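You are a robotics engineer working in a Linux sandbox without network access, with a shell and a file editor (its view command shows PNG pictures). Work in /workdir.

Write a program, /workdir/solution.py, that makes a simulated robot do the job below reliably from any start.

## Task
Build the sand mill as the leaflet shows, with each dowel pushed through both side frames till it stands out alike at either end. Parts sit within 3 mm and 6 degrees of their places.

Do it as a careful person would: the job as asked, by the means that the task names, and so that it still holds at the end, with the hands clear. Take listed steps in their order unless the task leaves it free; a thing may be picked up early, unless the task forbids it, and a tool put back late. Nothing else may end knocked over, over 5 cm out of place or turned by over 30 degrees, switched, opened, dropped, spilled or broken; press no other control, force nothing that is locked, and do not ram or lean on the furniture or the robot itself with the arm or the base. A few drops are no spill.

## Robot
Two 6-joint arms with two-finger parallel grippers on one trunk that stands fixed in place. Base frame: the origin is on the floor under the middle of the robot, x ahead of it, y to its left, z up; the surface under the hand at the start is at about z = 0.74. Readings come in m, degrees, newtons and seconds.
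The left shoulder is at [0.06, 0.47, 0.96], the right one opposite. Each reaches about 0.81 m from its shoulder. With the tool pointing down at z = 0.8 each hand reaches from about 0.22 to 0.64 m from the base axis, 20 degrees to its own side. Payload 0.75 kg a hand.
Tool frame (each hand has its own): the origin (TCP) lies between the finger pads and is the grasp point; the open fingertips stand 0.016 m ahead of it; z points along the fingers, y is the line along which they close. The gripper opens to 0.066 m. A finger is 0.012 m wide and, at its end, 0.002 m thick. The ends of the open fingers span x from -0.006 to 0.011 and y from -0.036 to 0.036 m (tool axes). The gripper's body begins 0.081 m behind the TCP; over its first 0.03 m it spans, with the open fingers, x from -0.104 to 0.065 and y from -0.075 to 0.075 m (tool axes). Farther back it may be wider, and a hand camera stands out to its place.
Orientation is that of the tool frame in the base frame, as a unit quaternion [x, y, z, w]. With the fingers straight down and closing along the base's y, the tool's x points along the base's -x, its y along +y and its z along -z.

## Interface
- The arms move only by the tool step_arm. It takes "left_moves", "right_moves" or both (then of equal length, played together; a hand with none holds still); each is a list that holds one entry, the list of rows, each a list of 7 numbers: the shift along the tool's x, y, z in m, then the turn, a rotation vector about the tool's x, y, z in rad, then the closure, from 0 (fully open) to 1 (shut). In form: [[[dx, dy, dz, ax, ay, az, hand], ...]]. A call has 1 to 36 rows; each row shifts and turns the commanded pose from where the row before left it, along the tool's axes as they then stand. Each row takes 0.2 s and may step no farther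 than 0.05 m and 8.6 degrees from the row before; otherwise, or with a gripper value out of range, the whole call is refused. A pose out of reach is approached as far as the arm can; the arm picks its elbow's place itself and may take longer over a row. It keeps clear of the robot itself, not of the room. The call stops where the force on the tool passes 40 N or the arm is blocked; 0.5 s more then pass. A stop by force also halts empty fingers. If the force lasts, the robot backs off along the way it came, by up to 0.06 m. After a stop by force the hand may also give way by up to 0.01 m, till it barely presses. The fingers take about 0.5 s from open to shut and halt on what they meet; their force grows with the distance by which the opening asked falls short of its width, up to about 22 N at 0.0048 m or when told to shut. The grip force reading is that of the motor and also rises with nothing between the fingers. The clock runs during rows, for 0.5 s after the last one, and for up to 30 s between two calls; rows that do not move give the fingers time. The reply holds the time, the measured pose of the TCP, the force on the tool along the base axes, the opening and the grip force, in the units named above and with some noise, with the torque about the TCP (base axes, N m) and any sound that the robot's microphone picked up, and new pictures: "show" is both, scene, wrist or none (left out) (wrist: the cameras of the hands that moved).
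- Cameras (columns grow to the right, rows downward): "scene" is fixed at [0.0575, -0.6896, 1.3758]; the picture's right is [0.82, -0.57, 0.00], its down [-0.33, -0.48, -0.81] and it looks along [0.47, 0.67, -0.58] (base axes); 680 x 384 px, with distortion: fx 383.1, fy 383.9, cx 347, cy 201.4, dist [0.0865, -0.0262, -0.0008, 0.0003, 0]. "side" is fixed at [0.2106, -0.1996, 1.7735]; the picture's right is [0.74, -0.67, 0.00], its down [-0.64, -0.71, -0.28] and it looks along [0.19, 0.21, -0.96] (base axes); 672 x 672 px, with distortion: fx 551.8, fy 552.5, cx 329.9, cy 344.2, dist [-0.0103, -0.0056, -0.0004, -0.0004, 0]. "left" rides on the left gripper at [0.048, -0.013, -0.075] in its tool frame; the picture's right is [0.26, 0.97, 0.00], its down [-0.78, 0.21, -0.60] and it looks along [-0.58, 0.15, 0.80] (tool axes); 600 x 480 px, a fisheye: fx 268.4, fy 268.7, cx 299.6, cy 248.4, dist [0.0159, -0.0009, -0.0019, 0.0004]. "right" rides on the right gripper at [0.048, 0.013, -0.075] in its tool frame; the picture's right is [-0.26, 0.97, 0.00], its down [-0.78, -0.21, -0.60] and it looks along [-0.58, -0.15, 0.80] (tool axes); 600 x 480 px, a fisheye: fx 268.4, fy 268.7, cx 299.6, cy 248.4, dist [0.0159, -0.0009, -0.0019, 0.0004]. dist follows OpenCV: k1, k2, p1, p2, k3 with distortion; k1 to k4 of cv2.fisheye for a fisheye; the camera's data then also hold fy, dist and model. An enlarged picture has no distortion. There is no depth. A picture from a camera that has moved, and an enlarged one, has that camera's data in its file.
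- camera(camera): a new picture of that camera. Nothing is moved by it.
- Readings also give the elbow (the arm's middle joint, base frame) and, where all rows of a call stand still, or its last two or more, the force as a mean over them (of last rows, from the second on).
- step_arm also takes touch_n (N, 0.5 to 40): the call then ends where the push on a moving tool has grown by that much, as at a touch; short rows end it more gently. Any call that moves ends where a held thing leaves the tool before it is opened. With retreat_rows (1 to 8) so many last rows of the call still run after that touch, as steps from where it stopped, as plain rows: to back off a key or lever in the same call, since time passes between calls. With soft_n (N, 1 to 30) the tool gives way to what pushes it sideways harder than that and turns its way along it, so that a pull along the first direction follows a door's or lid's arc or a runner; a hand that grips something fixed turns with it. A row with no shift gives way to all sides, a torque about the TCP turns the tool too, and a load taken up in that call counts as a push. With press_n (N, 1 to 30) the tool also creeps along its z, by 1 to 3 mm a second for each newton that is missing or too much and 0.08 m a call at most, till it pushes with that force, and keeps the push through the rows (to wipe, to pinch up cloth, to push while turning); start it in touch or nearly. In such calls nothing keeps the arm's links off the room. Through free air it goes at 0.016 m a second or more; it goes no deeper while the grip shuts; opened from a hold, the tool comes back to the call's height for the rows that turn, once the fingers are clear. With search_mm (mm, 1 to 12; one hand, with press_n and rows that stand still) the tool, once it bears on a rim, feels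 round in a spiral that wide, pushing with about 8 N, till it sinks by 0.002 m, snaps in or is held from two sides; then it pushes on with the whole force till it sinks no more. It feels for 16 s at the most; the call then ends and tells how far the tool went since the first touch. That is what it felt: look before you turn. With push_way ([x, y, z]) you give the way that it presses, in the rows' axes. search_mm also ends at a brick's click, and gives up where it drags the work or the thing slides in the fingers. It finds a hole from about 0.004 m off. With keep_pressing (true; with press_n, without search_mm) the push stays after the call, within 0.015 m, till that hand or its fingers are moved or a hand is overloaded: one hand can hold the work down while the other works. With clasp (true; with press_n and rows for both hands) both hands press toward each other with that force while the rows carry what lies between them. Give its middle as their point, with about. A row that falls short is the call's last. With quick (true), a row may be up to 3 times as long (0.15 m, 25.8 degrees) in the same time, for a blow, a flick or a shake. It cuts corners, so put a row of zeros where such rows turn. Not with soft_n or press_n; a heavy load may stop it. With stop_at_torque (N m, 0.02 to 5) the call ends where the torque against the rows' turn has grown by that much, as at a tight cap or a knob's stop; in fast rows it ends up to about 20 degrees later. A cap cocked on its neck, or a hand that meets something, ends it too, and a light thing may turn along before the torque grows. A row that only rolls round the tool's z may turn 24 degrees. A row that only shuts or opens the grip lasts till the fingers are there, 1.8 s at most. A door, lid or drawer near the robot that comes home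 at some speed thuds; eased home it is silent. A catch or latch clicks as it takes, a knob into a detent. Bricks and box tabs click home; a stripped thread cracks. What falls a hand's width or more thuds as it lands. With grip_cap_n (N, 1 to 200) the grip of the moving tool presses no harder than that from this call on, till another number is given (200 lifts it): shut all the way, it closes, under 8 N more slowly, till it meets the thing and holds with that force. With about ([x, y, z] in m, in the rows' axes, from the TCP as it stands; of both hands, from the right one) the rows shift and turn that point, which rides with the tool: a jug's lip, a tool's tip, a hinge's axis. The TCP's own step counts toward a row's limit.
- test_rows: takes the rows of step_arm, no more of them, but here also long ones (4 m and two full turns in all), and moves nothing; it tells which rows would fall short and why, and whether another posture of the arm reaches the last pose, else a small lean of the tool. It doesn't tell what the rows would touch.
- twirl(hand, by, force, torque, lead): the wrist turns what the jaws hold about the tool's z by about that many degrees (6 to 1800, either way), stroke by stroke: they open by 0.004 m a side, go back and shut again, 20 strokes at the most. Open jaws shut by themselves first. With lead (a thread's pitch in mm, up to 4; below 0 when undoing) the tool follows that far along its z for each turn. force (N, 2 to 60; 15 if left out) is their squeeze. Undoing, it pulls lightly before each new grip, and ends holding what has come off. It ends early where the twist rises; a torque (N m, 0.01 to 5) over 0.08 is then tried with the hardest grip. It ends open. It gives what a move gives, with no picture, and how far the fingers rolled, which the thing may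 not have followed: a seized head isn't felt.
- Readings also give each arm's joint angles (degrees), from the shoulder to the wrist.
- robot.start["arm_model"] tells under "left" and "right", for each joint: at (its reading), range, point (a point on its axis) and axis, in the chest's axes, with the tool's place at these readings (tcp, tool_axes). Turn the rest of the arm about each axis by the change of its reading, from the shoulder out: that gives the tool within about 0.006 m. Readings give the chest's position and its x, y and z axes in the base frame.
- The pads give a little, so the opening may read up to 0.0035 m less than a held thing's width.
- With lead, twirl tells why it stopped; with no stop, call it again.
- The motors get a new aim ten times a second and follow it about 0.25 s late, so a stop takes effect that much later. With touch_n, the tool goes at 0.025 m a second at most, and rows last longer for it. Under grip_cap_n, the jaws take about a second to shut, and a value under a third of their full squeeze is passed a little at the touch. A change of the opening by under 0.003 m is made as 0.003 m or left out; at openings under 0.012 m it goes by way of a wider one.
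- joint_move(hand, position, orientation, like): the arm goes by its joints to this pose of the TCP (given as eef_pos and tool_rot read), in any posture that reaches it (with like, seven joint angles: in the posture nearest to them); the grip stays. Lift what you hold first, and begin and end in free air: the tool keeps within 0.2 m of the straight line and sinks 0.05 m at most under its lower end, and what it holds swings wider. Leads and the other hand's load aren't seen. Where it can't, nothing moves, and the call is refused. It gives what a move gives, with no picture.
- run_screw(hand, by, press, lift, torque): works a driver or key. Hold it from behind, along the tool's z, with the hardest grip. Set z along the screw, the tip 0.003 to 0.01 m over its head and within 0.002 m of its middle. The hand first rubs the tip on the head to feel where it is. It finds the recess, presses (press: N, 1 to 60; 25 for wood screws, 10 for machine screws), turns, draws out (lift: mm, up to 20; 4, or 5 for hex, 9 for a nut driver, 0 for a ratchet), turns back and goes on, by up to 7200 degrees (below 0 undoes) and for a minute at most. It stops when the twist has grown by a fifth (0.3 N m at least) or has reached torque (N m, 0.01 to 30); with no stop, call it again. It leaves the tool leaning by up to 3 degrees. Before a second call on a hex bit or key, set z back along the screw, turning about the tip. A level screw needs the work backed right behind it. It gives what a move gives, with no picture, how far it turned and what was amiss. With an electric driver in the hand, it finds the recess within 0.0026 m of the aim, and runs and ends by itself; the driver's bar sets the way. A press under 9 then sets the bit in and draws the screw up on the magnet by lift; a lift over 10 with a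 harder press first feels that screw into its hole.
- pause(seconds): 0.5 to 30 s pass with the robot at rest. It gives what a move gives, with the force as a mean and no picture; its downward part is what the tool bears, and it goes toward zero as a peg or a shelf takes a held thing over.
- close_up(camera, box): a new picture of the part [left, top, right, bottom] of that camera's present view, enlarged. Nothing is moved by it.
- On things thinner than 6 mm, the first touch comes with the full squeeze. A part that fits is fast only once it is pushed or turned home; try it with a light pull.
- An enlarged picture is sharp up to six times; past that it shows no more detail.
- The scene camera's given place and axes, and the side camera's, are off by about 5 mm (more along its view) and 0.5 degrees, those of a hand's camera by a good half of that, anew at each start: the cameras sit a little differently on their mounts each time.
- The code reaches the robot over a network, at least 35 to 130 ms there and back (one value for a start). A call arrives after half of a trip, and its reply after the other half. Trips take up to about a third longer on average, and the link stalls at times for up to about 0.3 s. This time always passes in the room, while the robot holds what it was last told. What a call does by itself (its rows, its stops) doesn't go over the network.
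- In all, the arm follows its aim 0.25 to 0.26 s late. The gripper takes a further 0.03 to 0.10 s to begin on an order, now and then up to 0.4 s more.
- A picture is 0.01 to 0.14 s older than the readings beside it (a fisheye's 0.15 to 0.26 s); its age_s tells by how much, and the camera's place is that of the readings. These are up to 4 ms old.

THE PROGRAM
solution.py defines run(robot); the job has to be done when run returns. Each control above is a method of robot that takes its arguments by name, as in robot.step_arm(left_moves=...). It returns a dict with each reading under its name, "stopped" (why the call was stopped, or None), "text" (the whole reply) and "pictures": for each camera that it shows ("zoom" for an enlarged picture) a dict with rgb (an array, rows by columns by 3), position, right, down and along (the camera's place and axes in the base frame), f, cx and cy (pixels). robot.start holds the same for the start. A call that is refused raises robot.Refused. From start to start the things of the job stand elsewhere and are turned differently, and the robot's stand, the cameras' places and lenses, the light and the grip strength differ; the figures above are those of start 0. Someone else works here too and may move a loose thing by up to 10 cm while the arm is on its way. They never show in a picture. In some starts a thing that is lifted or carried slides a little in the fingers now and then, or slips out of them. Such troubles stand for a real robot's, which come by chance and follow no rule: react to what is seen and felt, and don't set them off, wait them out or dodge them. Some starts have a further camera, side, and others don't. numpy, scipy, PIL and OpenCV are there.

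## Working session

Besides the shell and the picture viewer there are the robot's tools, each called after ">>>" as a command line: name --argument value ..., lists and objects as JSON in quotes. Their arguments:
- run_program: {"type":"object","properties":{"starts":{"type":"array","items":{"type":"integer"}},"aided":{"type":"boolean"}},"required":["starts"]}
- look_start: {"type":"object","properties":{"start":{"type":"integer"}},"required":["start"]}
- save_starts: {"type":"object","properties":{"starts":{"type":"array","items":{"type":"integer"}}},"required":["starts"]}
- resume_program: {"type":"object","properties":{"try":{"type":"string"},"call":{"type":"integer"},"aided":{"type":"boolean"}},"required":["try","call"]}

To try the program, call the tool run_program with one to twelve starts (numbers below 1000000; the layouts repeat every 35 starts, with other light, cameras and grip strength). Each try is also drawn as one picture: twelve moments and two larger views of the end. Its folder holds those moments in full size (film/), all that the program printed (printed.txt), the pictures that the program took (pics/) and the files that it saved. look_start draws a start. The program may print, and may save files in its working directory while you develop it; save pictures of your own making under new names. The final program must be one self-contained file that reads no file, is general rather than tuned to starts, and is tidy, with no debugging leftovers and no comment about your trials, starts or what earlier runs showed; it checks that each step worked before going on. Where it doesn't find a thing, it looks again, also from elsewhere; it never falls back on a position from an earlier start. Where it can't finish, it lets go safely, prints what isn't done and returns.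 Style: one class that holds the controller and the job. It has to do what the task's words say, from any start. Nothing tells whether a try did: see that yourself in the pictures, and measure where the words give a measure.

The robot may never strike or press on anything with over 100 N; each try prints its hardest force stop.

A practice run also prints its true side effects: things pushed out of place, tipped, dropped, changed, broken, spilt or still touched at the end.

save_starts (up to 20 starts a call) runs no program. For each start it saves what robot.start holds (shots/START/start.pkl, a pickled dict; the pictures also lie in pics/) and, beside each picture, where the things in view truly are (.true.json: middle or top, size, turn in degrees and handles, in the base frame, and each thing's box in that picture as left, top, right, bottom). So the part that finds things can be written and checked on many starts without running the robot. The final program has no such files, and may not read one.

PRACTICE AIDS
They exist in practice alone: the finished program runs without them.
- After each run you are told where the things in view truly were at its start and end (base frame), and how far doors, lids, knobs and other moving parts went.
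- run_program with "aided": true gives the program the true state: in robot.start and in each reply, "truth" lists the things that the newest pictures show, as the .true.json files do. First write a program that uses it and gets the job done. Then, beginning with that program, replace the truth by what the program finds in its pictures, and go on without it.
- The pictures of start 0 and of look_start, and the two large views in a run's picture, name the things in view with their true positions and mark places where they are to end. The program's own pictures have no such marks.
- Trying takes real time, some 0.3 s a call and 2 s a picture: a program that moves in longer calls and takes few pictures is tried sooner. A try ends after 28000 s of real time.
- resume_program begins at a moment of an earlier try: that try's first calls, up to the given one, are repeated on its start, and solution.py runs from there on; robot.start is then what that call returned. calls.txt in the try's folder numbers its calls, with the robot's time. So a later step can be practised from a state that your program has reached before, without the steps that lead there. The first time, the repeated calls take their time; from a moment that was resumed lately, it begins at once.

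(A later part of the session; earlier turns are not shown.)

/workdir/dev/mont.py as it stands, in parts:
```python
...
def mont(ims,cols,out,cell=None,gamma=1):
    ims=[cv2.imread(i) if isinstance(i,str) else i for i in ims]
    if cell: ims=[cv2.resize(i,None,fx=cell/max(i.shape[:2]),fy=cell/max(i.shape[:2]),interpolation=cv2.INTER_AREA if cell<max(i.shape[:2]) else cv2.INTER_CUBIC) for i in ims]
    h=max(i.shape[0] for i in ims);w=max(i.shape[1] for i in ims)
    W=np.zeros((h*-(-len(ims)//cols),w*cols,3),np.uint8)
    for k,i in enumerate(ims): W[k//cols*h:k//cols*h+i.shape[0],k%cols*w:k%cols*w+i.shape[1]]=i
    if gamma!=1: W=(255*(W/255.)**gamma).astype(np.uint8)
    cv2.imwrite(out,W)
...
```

```bash
cd /workdir; md5sum solution.py; cat dev/ends.py | head -40; ls tmp/ends/; ls runs/076_start1036; tail -60 runs/076_start1036/calls.txt | tr '\n' ';'; ls runs/076_start1036/pics | grep png | sort -n | tail -42 | tr '\n' ' '
```

```text
cfb7d176886849db506fe5bb0aa8adf6  solution.py
"""ends.py FILE: true end poses (pasted from the reply) in the base's axes, as offsets from their places"""
import sys,re,numpy as np
for line in open(sys.argv[1]):
    if not line.strip(): continue
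    tag=line.split(':')[0]
    P=[(n.strip(),np.array(eval(c))*1e3,float(t)) for n,c,t in re.findall(r'([a-z ]+) middle (\[[^\]]*\]), turned (-?[\d.]+)',line)]
    o=next(p for p in P if p[0]=='mill base')[1];yaw=next(p for p in P if p[0]=='mill base')[2]
    fr=[p[2] for p in P if p[0]=='side frame']
    if np.cos(np.radians(fr[0]-yaw))<0: yaw+=180
    c,s=np.cos(np.radians(yaw)),np.sin(np.radians(yaw));R=np.array([[c,s,0],[-s,c,0],[0,0,1]])
    places={'catch tray':[(0,0,10.5)],'side frame':[(0,25,87),(0,-25,87)],'paddle wheel':[(24,0,63),(-26,0,103)],'dowel':[(24,0,63),(-26,0,103),(74,0,160.8),(-74,0,160.8)],'top deck':[(0,0,152)],'sand hopper':[(-14,0,163)],'sand sieve':[(-14,0,188)]}
    out=[];n=0
    for name,p,t in P:
        if name in places:
            d=R@(p-o)-np.array(places[name]);d=d[np.linalg.norm(d,axis=1).argmin()];n+=1
            out.append(f"{name.split()[-1][:5]} {np.linalg.norm(d):.1f}({d[1]:+.1f})")
    print(tag,n,'same' if len(fr)==2 and np.cos(np.radians(fr[0]-fr[1]))>.99 else 'FRAMES?',*out)
071.txt
072.txt
calls.txt
film
film.png
pics
printed.txt
solution.py
540 869.3 s close_up;541 874.1 s step_arm;542 880.7 s step_arm;543 887.3 s step_arm;544 887.4 s camera;545 888.6 s step_arm;546 890.9 s step_arm;547 891.0 s camera;548 894.2 s step_arm;549 894.3 s camera;550 896.6 s step_arm;551 896.7 s camera;552 899.1 s step_arm;553 903.7 s step_arm;554 903.8 s camera;555 905.0 s step_arm;556 907.3 s step_arm;557 907.4 s camera;558 910.6 s step_arm;559 910.6 s camera;560 913.0 s step_arm;561 913.1 s camera;562 917.4 s step_arm;563 921.6 s step_arm;564 921.6 s camera;565 925.0 s step_arm;566 925.0 s camera;567 928.2 s step_arm;568 928.3 s camera;569 931.5 s step_arm;570 931.6 s camera;571 932.6 s step_arm;572 936.8 s step_arm;573 936.9 s camera;574 940.3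 s step_arm;575 940.4 s camera;576 944.6 s step_arm;577 944.6 s camera;578 948.5 s step_arm;579 948.5 s camera;580 960.8 s step_arm;581 960.9 s camera;582 964.3 s step_arm;583 966.3 s step_arm;584 966.5 s camera;585 971.0 s step_arm;586 975.0 s step_arm;587 975.0 s camera;588 978.4 s step_arm;589 978.5 s camera;590 983.7 s step_arm;591 983.8 s camera;592 987.4 s step_arm;593 987.5 s camera;594 991.1 s step_arm;595 991.2 s camera;596 994.8 s step_arm;597 994.9 s camera;598 1008.1 s step_arm;599 1011.9 s step_arm;526_right.png 532_left.png 533_zoom.png 536_left.png 542_left.png 547_right.png 555_left.png 558_left.png 560_left.png 562_left.png 566_right.png 569_left.png 570_zoom.png 573_left.png 579_left.png 581_left.png 586_left.png 587_zoom.png 591_left.png 594_left.png 596_left.png 598_left.png 602_right.png 605_right.png 607_right.png 609_right.png 612_left.png 614_left.png 616_left.png 618_left.png 621_right.png 623_right.png 625_right.png 627_right.png 630_left.png 633_left.png 636_left.png 638_left.png 640_right.png 642_right.png 644_right.png 646_right.png 
```

View /workdir/runs/076_start1036/film.png

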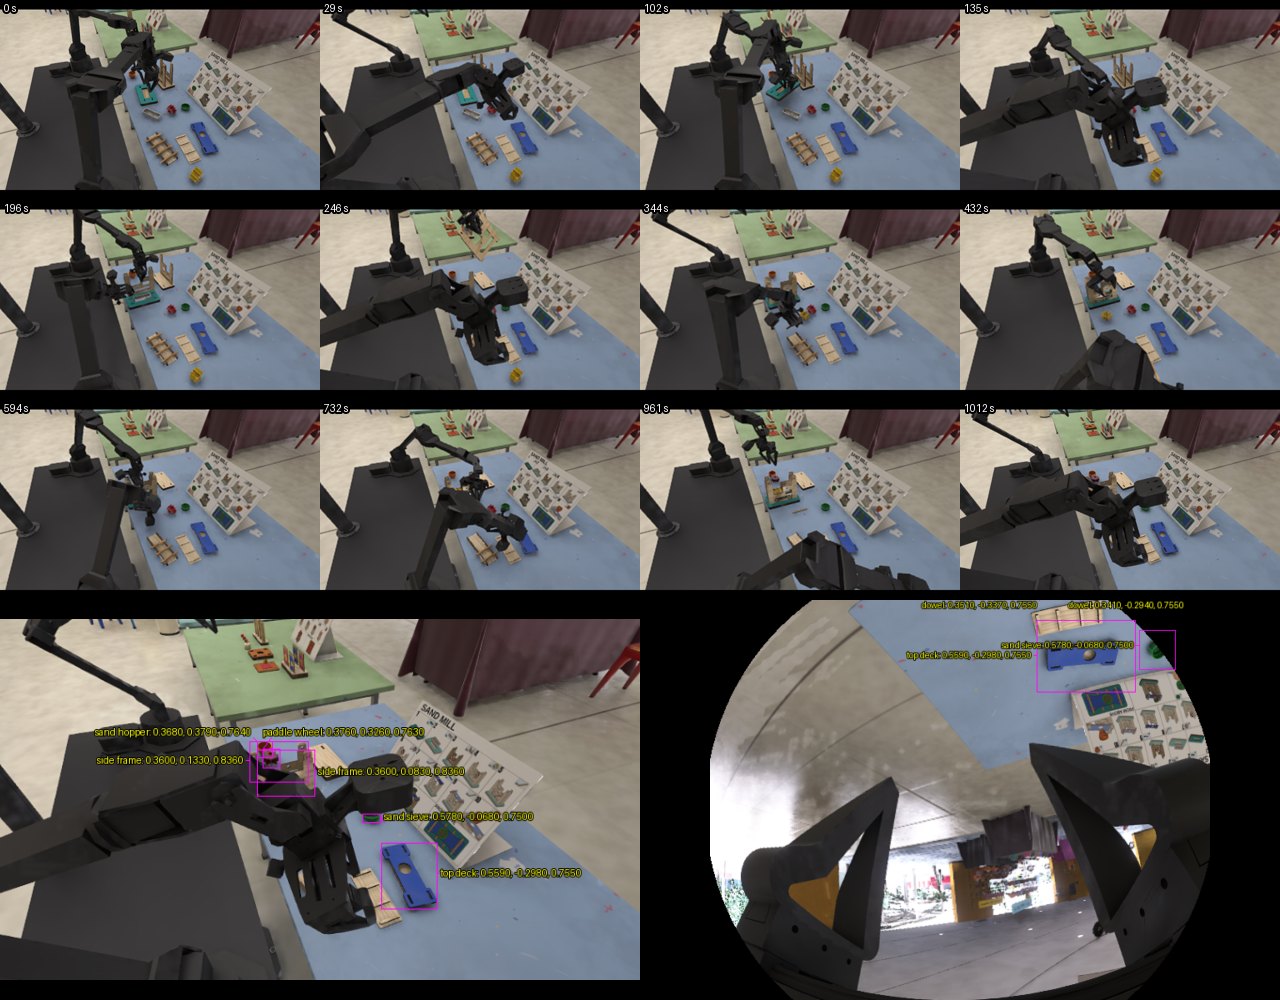

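```bash
cd /workdir; md5sum solution.py tmp/final_v2.py; ls runs/076_start1036/ | head; ls runs/076_start1036/pics | grep png | tail -80 | tr '\n' ' '; cat runs/076_start1036/printed.txt; cat dev/mont.py
```

```text
cfb7d176886849db506fe5bb0aa8adf6  solution.py
cfb7d176886849db506fe5bb0aa8adf6  tmp/final_v2.py
calls.txt
film
film.png
pics
printed.txt
solution.py
430_left.png 431_right.png 433_left.png 434_right.png 436_left.png 437_right.png 439_left.png 440_right.png 446_left.png 451_left.png 452_left.png 453_right.png 455_left.png 456_right.png 458_left.png 459_right.png 461_left.png 462_right.png 464_left.png 465_right.png 470_left.png 471_right.png 476_left.png 479_right.png 482_right.png 483_zoom.png 486_right.png 491_right.png 493_right.png 496_left.png 497_zoom.png 500_left.png 505_left.png 508_left.png 512_right.png 513_zoom.png 517_right.png 523_right.png 526_right.png 532_left.png 533_zoom.png 536_left.png 542_left.png 547_right.png 555_left.png 558_left.png 560_left.png 562_left.png 566_right.png 569_left.png 570_zoom.png 573_left.png 579_left.png 581_left.png 586_left.png 587_zoom.png 591_left.png 594_left.png 596_left.png 598_left.png 602_right.png 605_right.png 607_right.png 609_right.png 612_left.png 614_left.png 616_left.png 618_left.png 621_right.png 623_right.png 625_right.png 627_right.png 630_left.png 633_left.png 636_left.png 638_left.png 640_right.png 642_right.png 644_right.png 646_right.png Setback: the yellow isn't where it was
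Setback: the yellow didn't stay where it was put
Setback: the left arm fell short
Setback: the arm stopped in row 25 (left hand): the held thing left the tool; the commanded pose is now the measured one
Giving up: the red can't be found
Not done: fitting the deck, dowel 2, dowel 3, dowel 4, red, hopper, sieve
import sys,cv2,numpy as np,glob
def mont(ims,cols,out,cell=None,gamma=1):
    ims=[cv2.imread(i) if isinstance(i,str) else i for i in ims]
    if cell: ims=[cv2.resize(i,None,fx=cell/max(i.shape[:2]),fy=cell/max(i.shape[:2]),interpolation=cv2.INTER_AREA if cell<max(i.shape[:2]) else cv2.INTER_CUBIC) for i in ims]
    h=max(i.shape[0] for i in ims);w=max(i.shape[1] for i in ims)
    W=np.zeros((h*-(-len(ims)//cols),w*cols,3),np.uint8)
    for k,i in enumerate(ims): W[k//cols*h:k//cols*h+i.shape[0],k%cols*w:k%cols*w+i.shape[1]]=i
    if gamma!=1: W=(255*(W/255.)**gamma).astype(np.uint8)
    cv2.imwrite(out,W)
def rundir(a):
    n,*s=a.split(':');return glob.glob(f'/workdir/runs/{int(n):03d}_start{s[0] if s else "*"}')[0]
if __name__=='__main__':
    run=rundir(sys.argv[1])
    al=[f for f in sorted(glob.glob(f'{run}/pics/*.png')) if '/000_' not in f];fs=[al[int(n)] for n in sys.argv[2].split(',')]
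    mont(fs,int(sys.argv[3]),'/workdir/tmp/a.png',int(sys.argv[4]) if len(sys.argv)>4 else None,float(sys.argv[5]) if len(sys.argv)>5 else 1)
```

```bash
cd /workdir; cat src/f_sight2.py
```

```text
    # ------------------------------------------------------------ searching

    def upright(self, T, mm, degrees):
        """A spread that is given in the room's axes, in those of a thing at that pose."""
        change = adjoint(pose(turn=T[:3, :3].T))
        return change @ spread(mm, degrees) @ change.T

    def snap(self, hand):
        """A picture, kept together with the readings that go with it."""
        picture = self.develop(hand, self.robot.camera(camera=hand)["pictures"][hand])
        return dict(picture, reply=self.reply, eye=self.place(hand + " camera"))

    def revisit(self, views):
        """Goes through earlier pictures, with the arms thought back to where they were."""
        present = self.reply
        for view in views:
            self.take(view["reply"])
            view["eye"] = self.place(view["hand"] + " camera")
            view["tilt"] = np.sqrt(np.trace(self.doubt(view["hand"] + " camera")[3:, 3:]) / 2) / DEG + 0.5
            yield view
        self.take(present)

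    def verify(self, views, kind, poses, beside, loose):
        """Fits a part's edges near each of these poses. For the best pose: the evidence, the pose, and each view's fit."""
        def fit_in(view, T):
            tilt, far = view["tilt"] + 2 * loose, 15 if kind == "leaflet" else 3
            return new_fit(view, SHAPES[kind], T, self.upright(T, np.add((far, far, 2), 2 * tilt), (tilt, tilt, 5)), beside)

        tried = [(T, [fit_in(view, T) for view in views]) for T in poses]
        evidence = [sum(map(support, fits)) for _, fits in tried]
        return max(evidence), *tried[np.argmax(evidence)]

    def tint(self, views, *groups):
        """Notes in each view how much each pixel speaks for a new thing of one of these groups of materials,
        and for bare table. Known things of that colour tell nothing, and all but the low holders may hide it."""
        def colour(materials):
            alike = self.screens(view["hand"], view["eye"], but=self.kind) + [
                (form["solids"], inv(view["eye"]) @ self.place(name), 3 * MM) for name, kind in self.kind.items()
                for form, shown in LOOKS[kind] if {*shown} & {*materials}]
            suited = suits(view, materials) - 0.4
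            return np.where(covered(view, alike) | off_table(view, self.table), 0, np.where(hiding, suited.clip(0), suited))

        for view in self.revisit(views):
            view["screens"] = self.screens(view["hand"], view["eye"])
            hiding = covered(view, self.screens(view["hand"], view["eye"], but=HOLDERS))
            view["colour"] = np.max([*map(colour, groups)], 0)
            view["table"] = np.where(covered(view, view["screens"]), 0, 0.4 * (suits(view, [TABLE]) - 0.6))

    def seek(self, views, kind, loose=False):
        """Searches pictures for a thing, or for a holder with its load: as it is laid out or, if loose, lying any way.
        Gives the evidence, the pose, and what verify says of each part."""
        members, best = LOADS.get(kind, [(kind, VARIANTS.get(kind, np.eye(4)[None]))]), (0, None, None)
        for rest, turn, materials in RESTING[kind][:None if loose else 1]:
            self.tint(views, materials)
            shapes = [(SHAPES[part], rest @ poses[0]) for part, poses in LOADS.get(kind, ())] + [(SHAPES[kind], rest)]
            for merit, T in sightings(views, shapes, turn, self.table, self.obstacles(), self.dice):
                placed = [(form, T @ local) for form, local in shapes]
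                checks = [self.verify(views, part, T @ rest @ poses, placed[:k] + placed[k + 1:], loose)
                          for k, (part, poses) in enumerate(members)]
                evidence = merit * sum(max(check[0], 0) for check in checks)
                say('   sighting',kind,'%.1f m%.2f'%(evidence,merit),mmdeg(T)[[0,1,5]],turn)
                if evidence > best[0]:
                    best = (evidence, T @ rest, checks)
        return best

    def seek_propped(self, views, kind, focus):
        """Like seek, for a part near the focus that has come to rest on or against something else."""
        form, boxes = SHAPES[kind], self.obstacles(more=[(UNKNOWN, np.eye(4))])
        change = adjoint(pose(form["points"].mean(0)))
        doubt = change @ spread(5, 9) @ change.T
        self.tint(views, RESTING[kind][0][2], RESTING[kind][-1][2])
        starts = [(support(new_fit(view, form, T, doubt)), T, views[k:] + views[:k])
                  for T in glimpses(views, form, focus, boxes, self.dice) for k, view in enumerate(views)]
        best = (0, None, None)
        for _, T, order in sorted(starts, key=lambda start: -start[0])[:12]:
            T = consensus(order, form, T, doubt)
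            fits = [new_fit(view, form, T, VIEW_ERROR) for view in views]
            evidence = sum(map(support, fits)) / 3
            say('   propped',kind,'%.1f'%evidence,mmdeg(T),[f and round(float(f['share']),2) for f in fits])
            if evidence > best[0] and apply(T, form["points"])[:, 2].min() > TABLE_TOP - 6 * MM:
                best = (evidence, T, [(evidence, T, fits)])
        return best

    def adopt(self, views, kind, T, checks, loose=False):
        """Takes what seek has found into the filter."""
        name, tilt = self.missing(kind)[0], 0.15 + 3 * (loose or kind in VARIANTS)
        T = T if kind in LOADS else checks[0][1]
        doubt = self.upright(T, (40, 40, 2.5 * tilt), (tilt, tilt, 20)) + spread(0, (0, 10 * (kind in WHEELS), 0))
        self.add(name, None, T, doubt, kind)
        for (part, _), (evidence, place, fits) in zip(LOADS.get(kind, [(kind, None)]), checks):
            member = name
            if kind in LOADS:
                if evidence < (3 if loose else 1) or not self.missing(part):
                    continue
                member = self.missing(part)[0]
                self.add(member, name, inv(T) @ place, spread((0.7, 1.5, 0.5), 0.6), part)
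            order = np.argsort([-support(found) for found in fits])
            for k, view in enumerate(self.revisit([views[k] for k in order])):
                if k:
                    self.match(view, member)
                else:
                    self.absorb(member, view["hand"] + " camera", fits[order[0]])
            self.attach(member, None)
            if loose:
                self.ground(member)
            say('FOUND',member,mmdeg(self.place(member)),round(evidence,1))

    def ground(self, name, height=3):
        """Takes in that a part lies on the table, if it seems to come within so many millimetres of it."""
        points = SHAPES[self.kind[name]]["points"]
        for _ in range(3):
            heights = apply(self.place(name), points)[:, 2] - TABLE_TOP
            if heights.min() < height * MM:
                rates = adjoint(pose(-points[heights.argmin()])) @ self.rates(name)
                self.assume(self.place(name)[2:3, :3] @ rates[:3], [-heights.min()], 0.3 * MM)

    def missing(self, *kinds):
        return [name for kind in kinds for name in NAMES.get(kind, [kind]) if name not in self.kind]

    def overview(self, hand, x, y, tilt, distance):
        tool = shift(x, y * SIDE[hand], TABLE_TOP / MM) @ pointing(0, tilt, 180) @ shift(z=-distance)
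        self.step_aside(OTHER[hand])
        self.go(hand, self.joints(hand, tool))

    def survey(self):
        """Looks over the table, and again from other places while something is missing.
        The base comes first: its pictures tell how the cameras really point."""
        views, loose = [], bool(self.kind)
        self.empty_hands()
        for attempt in range(3):
            for hand in HANDS:
                for x, y, tilt, distance in OVERVIEWS:
                    if attempt:
                        self.watch(hand, np.array([x * MM, y * MM * SIDE[hand], TABLE_TOP]), [])
                    else:
                        self.overview(hand, x, y, tilt, distance)
                    views.append(self.snap(hand))
            if self.missing("base"):
                (evidence, *found), view = max(((self.seek([view], "base"), view) for view in views), key=lambda v: v[0][0])
                if evidence < EVIDENCE:
                    continue
                self.adopt([view], "base", *found)
            for view in self.revisit(sorted(views, key=lambda view: norm((view["eye"] - self.place("base"))[:3, 3]))):
                self.match(view, "base")
            bare = sum(bare_table(view, view["eye"]) for view in self.revisit(views))
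            self.table = ConvexHull(GROUND[bare > 0][:, :2]).equations
            say('TABLE',GROUND[bare>0].min(0),GROUND[bare>0].max(0))
            for kind in RESTING:
                while self.missing(kind):
                    evidence, *found = self.seek(views[-16:], kind, loose)
                    if evidence < EVIDENCE:
                        break
                    self.adopt(views[-16:], kind, *found, loose)
            if not self.missing("leaflet", *HOLDS):
                break
            loose = True
        if self.missing(*HOLDS):
            raise Failure(f"the {self.missing(*HOLDS)[0]} can't be found")
        self.surveyed = True

    def find(self, name):
        """Looks for a part that isn't where it was thought to be: around that place first, then everywhere."""
        kind, last, views = name.split()[0], self.place(name), []
        if name not in self.fitted:
            self.kind.pop(name, None)
        focus = np.r_[last[:2, 3], TABLE_TOP]
        free = sorted((hand for hand in HANDS if not self.held(hand)), key=lambda hand: -SIDE[hand] * focus[1])
        evidence = 0
        for hand in (free * 2)[:1] * 2 + free * 2:
            if evidence < 2 * EVIDENCE and self.watch(hand, focus, []):
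                views.append(self.snap(hand))
                evidence, *found = self.seek(views, kind, True) if len(views) % 2 == 0 else (0,)
        if evidence < 2 * EVIDENCE and len(views) > 2 and name not in self.fitted:
            evidence, *found = self.seek_propped(views, kind, focus)
        if evidence >= 2 * EVIDENCE:
            self.fitted.pop(name, None)
            self.kind.pop(name, None)
            self.adopt(views, kind, *found, True)
        if name not in self.kind:
            self.survey_anew(kind, last)
        if name == "base":
            self.orient_base(last)

    def survey_anew(self, kind, last):
        """Surveys the table for a part. The holder that it was in is looked for again too, with all its load."""
        def near(name, T):
            return name not in self.fitted and self.parent[name] is None and norm((self.place(name) - T)[:2, 3]) < 0.08

        holders = [name for name, load in LOADS.items() if load[0][0] == kind and name in self.kind and near(name, last)]
        for holder in holders:
            self.kind = {name: other for name, other in self.kind.items()
                         if not (other in (holder, kind) and near(name, self.place(holder)))}
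        try:
            self.survey()
        finally:
            self.kind.update(zip(holders, holders))

    def orient_base(self, like):
        if (inv(like) @ self.place("base"))[0, 0] < 0:
            self.turn_round("base")

    def review(self):
        """Sees from above whether the base and the parts that stand about are still where they were."""
        names = ["base", *self.standing()]
        seen = []
        for hand in HANDS:
            self.overview(hand, *OVERVIEWS[0])
            seen.append(self.look(hand, *names))
        for name, results in zip(names, zip(*seen)):
            if False in results and True not in results:
                self.find(name)

    def standing(self):
        return [name for name in ("tray", "hopper", "sieve", *WHEELS) if name in self.kind and self.parent[name] is None]
```

```bash
cd /workdir; python3 - <<'E'
import sys; sys.path.insert(0,'dev')
from mont import mont
r='runs/076_start1036/pics/'
mont([r+n+'.png' for n in '555_left 558_left 560_left 562_left 566_right 569_left 573_left 579_left 581_left 586_left 591_left 594_left'.split()],4,'tmp/a.png',480)
mont([r+n+'.png' for n in '596_left 598_left 602_right 605_right 607_right 609_right 612_left 614_left 616_left 618_left 630_left 633_left'.split()],4,'tmp/b.png',480)
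E
tail -100 runs/076_start1036/calls.txt | cut -c1-110
```

```text
500 786.9 s step_arm
501 791.4 s step_arm
502 791.4 s camera
503 796.3 s step_arm
504 801.9 s step_arm
505 803.4 s pause
506 804.2 s joint_move
507 805.6 s step_arm
508 807.0 s step_arm
509 810.5 s step_arm
510 810.5 s camera
511 813.8 s step_arm
512 813.8 s camera
513 818.5 s step_arm
514 818.6 s camera
515 821.8 s step_arm
516 821.8 s camera
517 836.4 s joint_move
518 839.6 s step_arm
519 841.5 s step_arm
520 841.6 s camera
521 842.6 s step_arm
522 849.6 s step_arm
523 849.6 s camera
524 849.7 s close_up
525 851.2 s step_arm
526 853.0 s step_arm
527 853.1 s camera
528 854.7 s step_arm
529 856.0 s step_arm
530 857.2 s step_arm
531 859.2 s step_arm
532 859.2 s camera
533 862.4 s step_arm
534 862.6 s camera
535 864.4 s step_arm
536 866.0 s step_arm
537 867.2 s step_arm
538 869.1 s step_arm
539 869.2 s camera
540 869.3 s close_up
541 874.1 s step_arm
542 880.7 s step_arm
543 887.3 s step_arm
544 887.4 s camera
545 888.6 s step_arm
546 890.9 s step_arm
547 891.0 s camera
548 894.2 s step_arm
549 894.3 s camera
550 896.6 s step_arm
551 896.7 s camera
552 899.1 s step_arm
553 903.7 s step_arm
554 903.8 s camera
555 905.0 s step_arm
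556 907.3 s step_arm
557 907.4 s camera
558 910.6 s step_arm
559 910.6 s camera
560 913.0 s step_arm
561 913.1 s camera
562 917.4 s step_arm
563 921.6 s step_arm
564 921.6 s camera
565 925.0 s step_arm
566 925.0 s camera
567 928.2 s step_arm
568 928.3 s camera
569 931.5 s step_arm
570 931.6 s camera
571 932.6 s step_arm
572 936.8 s step_arm
573 936.9 s camera
574 940.3 s step_arm
575 940.4 s camera
576 944.6 s step_arm
577 944.6 s camera
578 948.5 s step_arm
579 948.5 s camera
580 960.8 s step_arm
581 960.9 s camera
582 964.3 s step_arm
583 966.3 s step_arm
584 966.5 s camera
585 971.0 s step_arm
586 975.0 s step_arm
587 975.0 s camera
588 978.4 s step_arm
589 978.5 s camera
590 983.7 s step_arm
591 983.8 s camera
592 987.4 s step_arm
593 987.5 s camera
594 991.1 s step_arm
595 991.2 s camera
596 994.8 s step_arm
597 994.9 s camera
598 1008.1 s step_arm
599 1011.9 s step_arm
```

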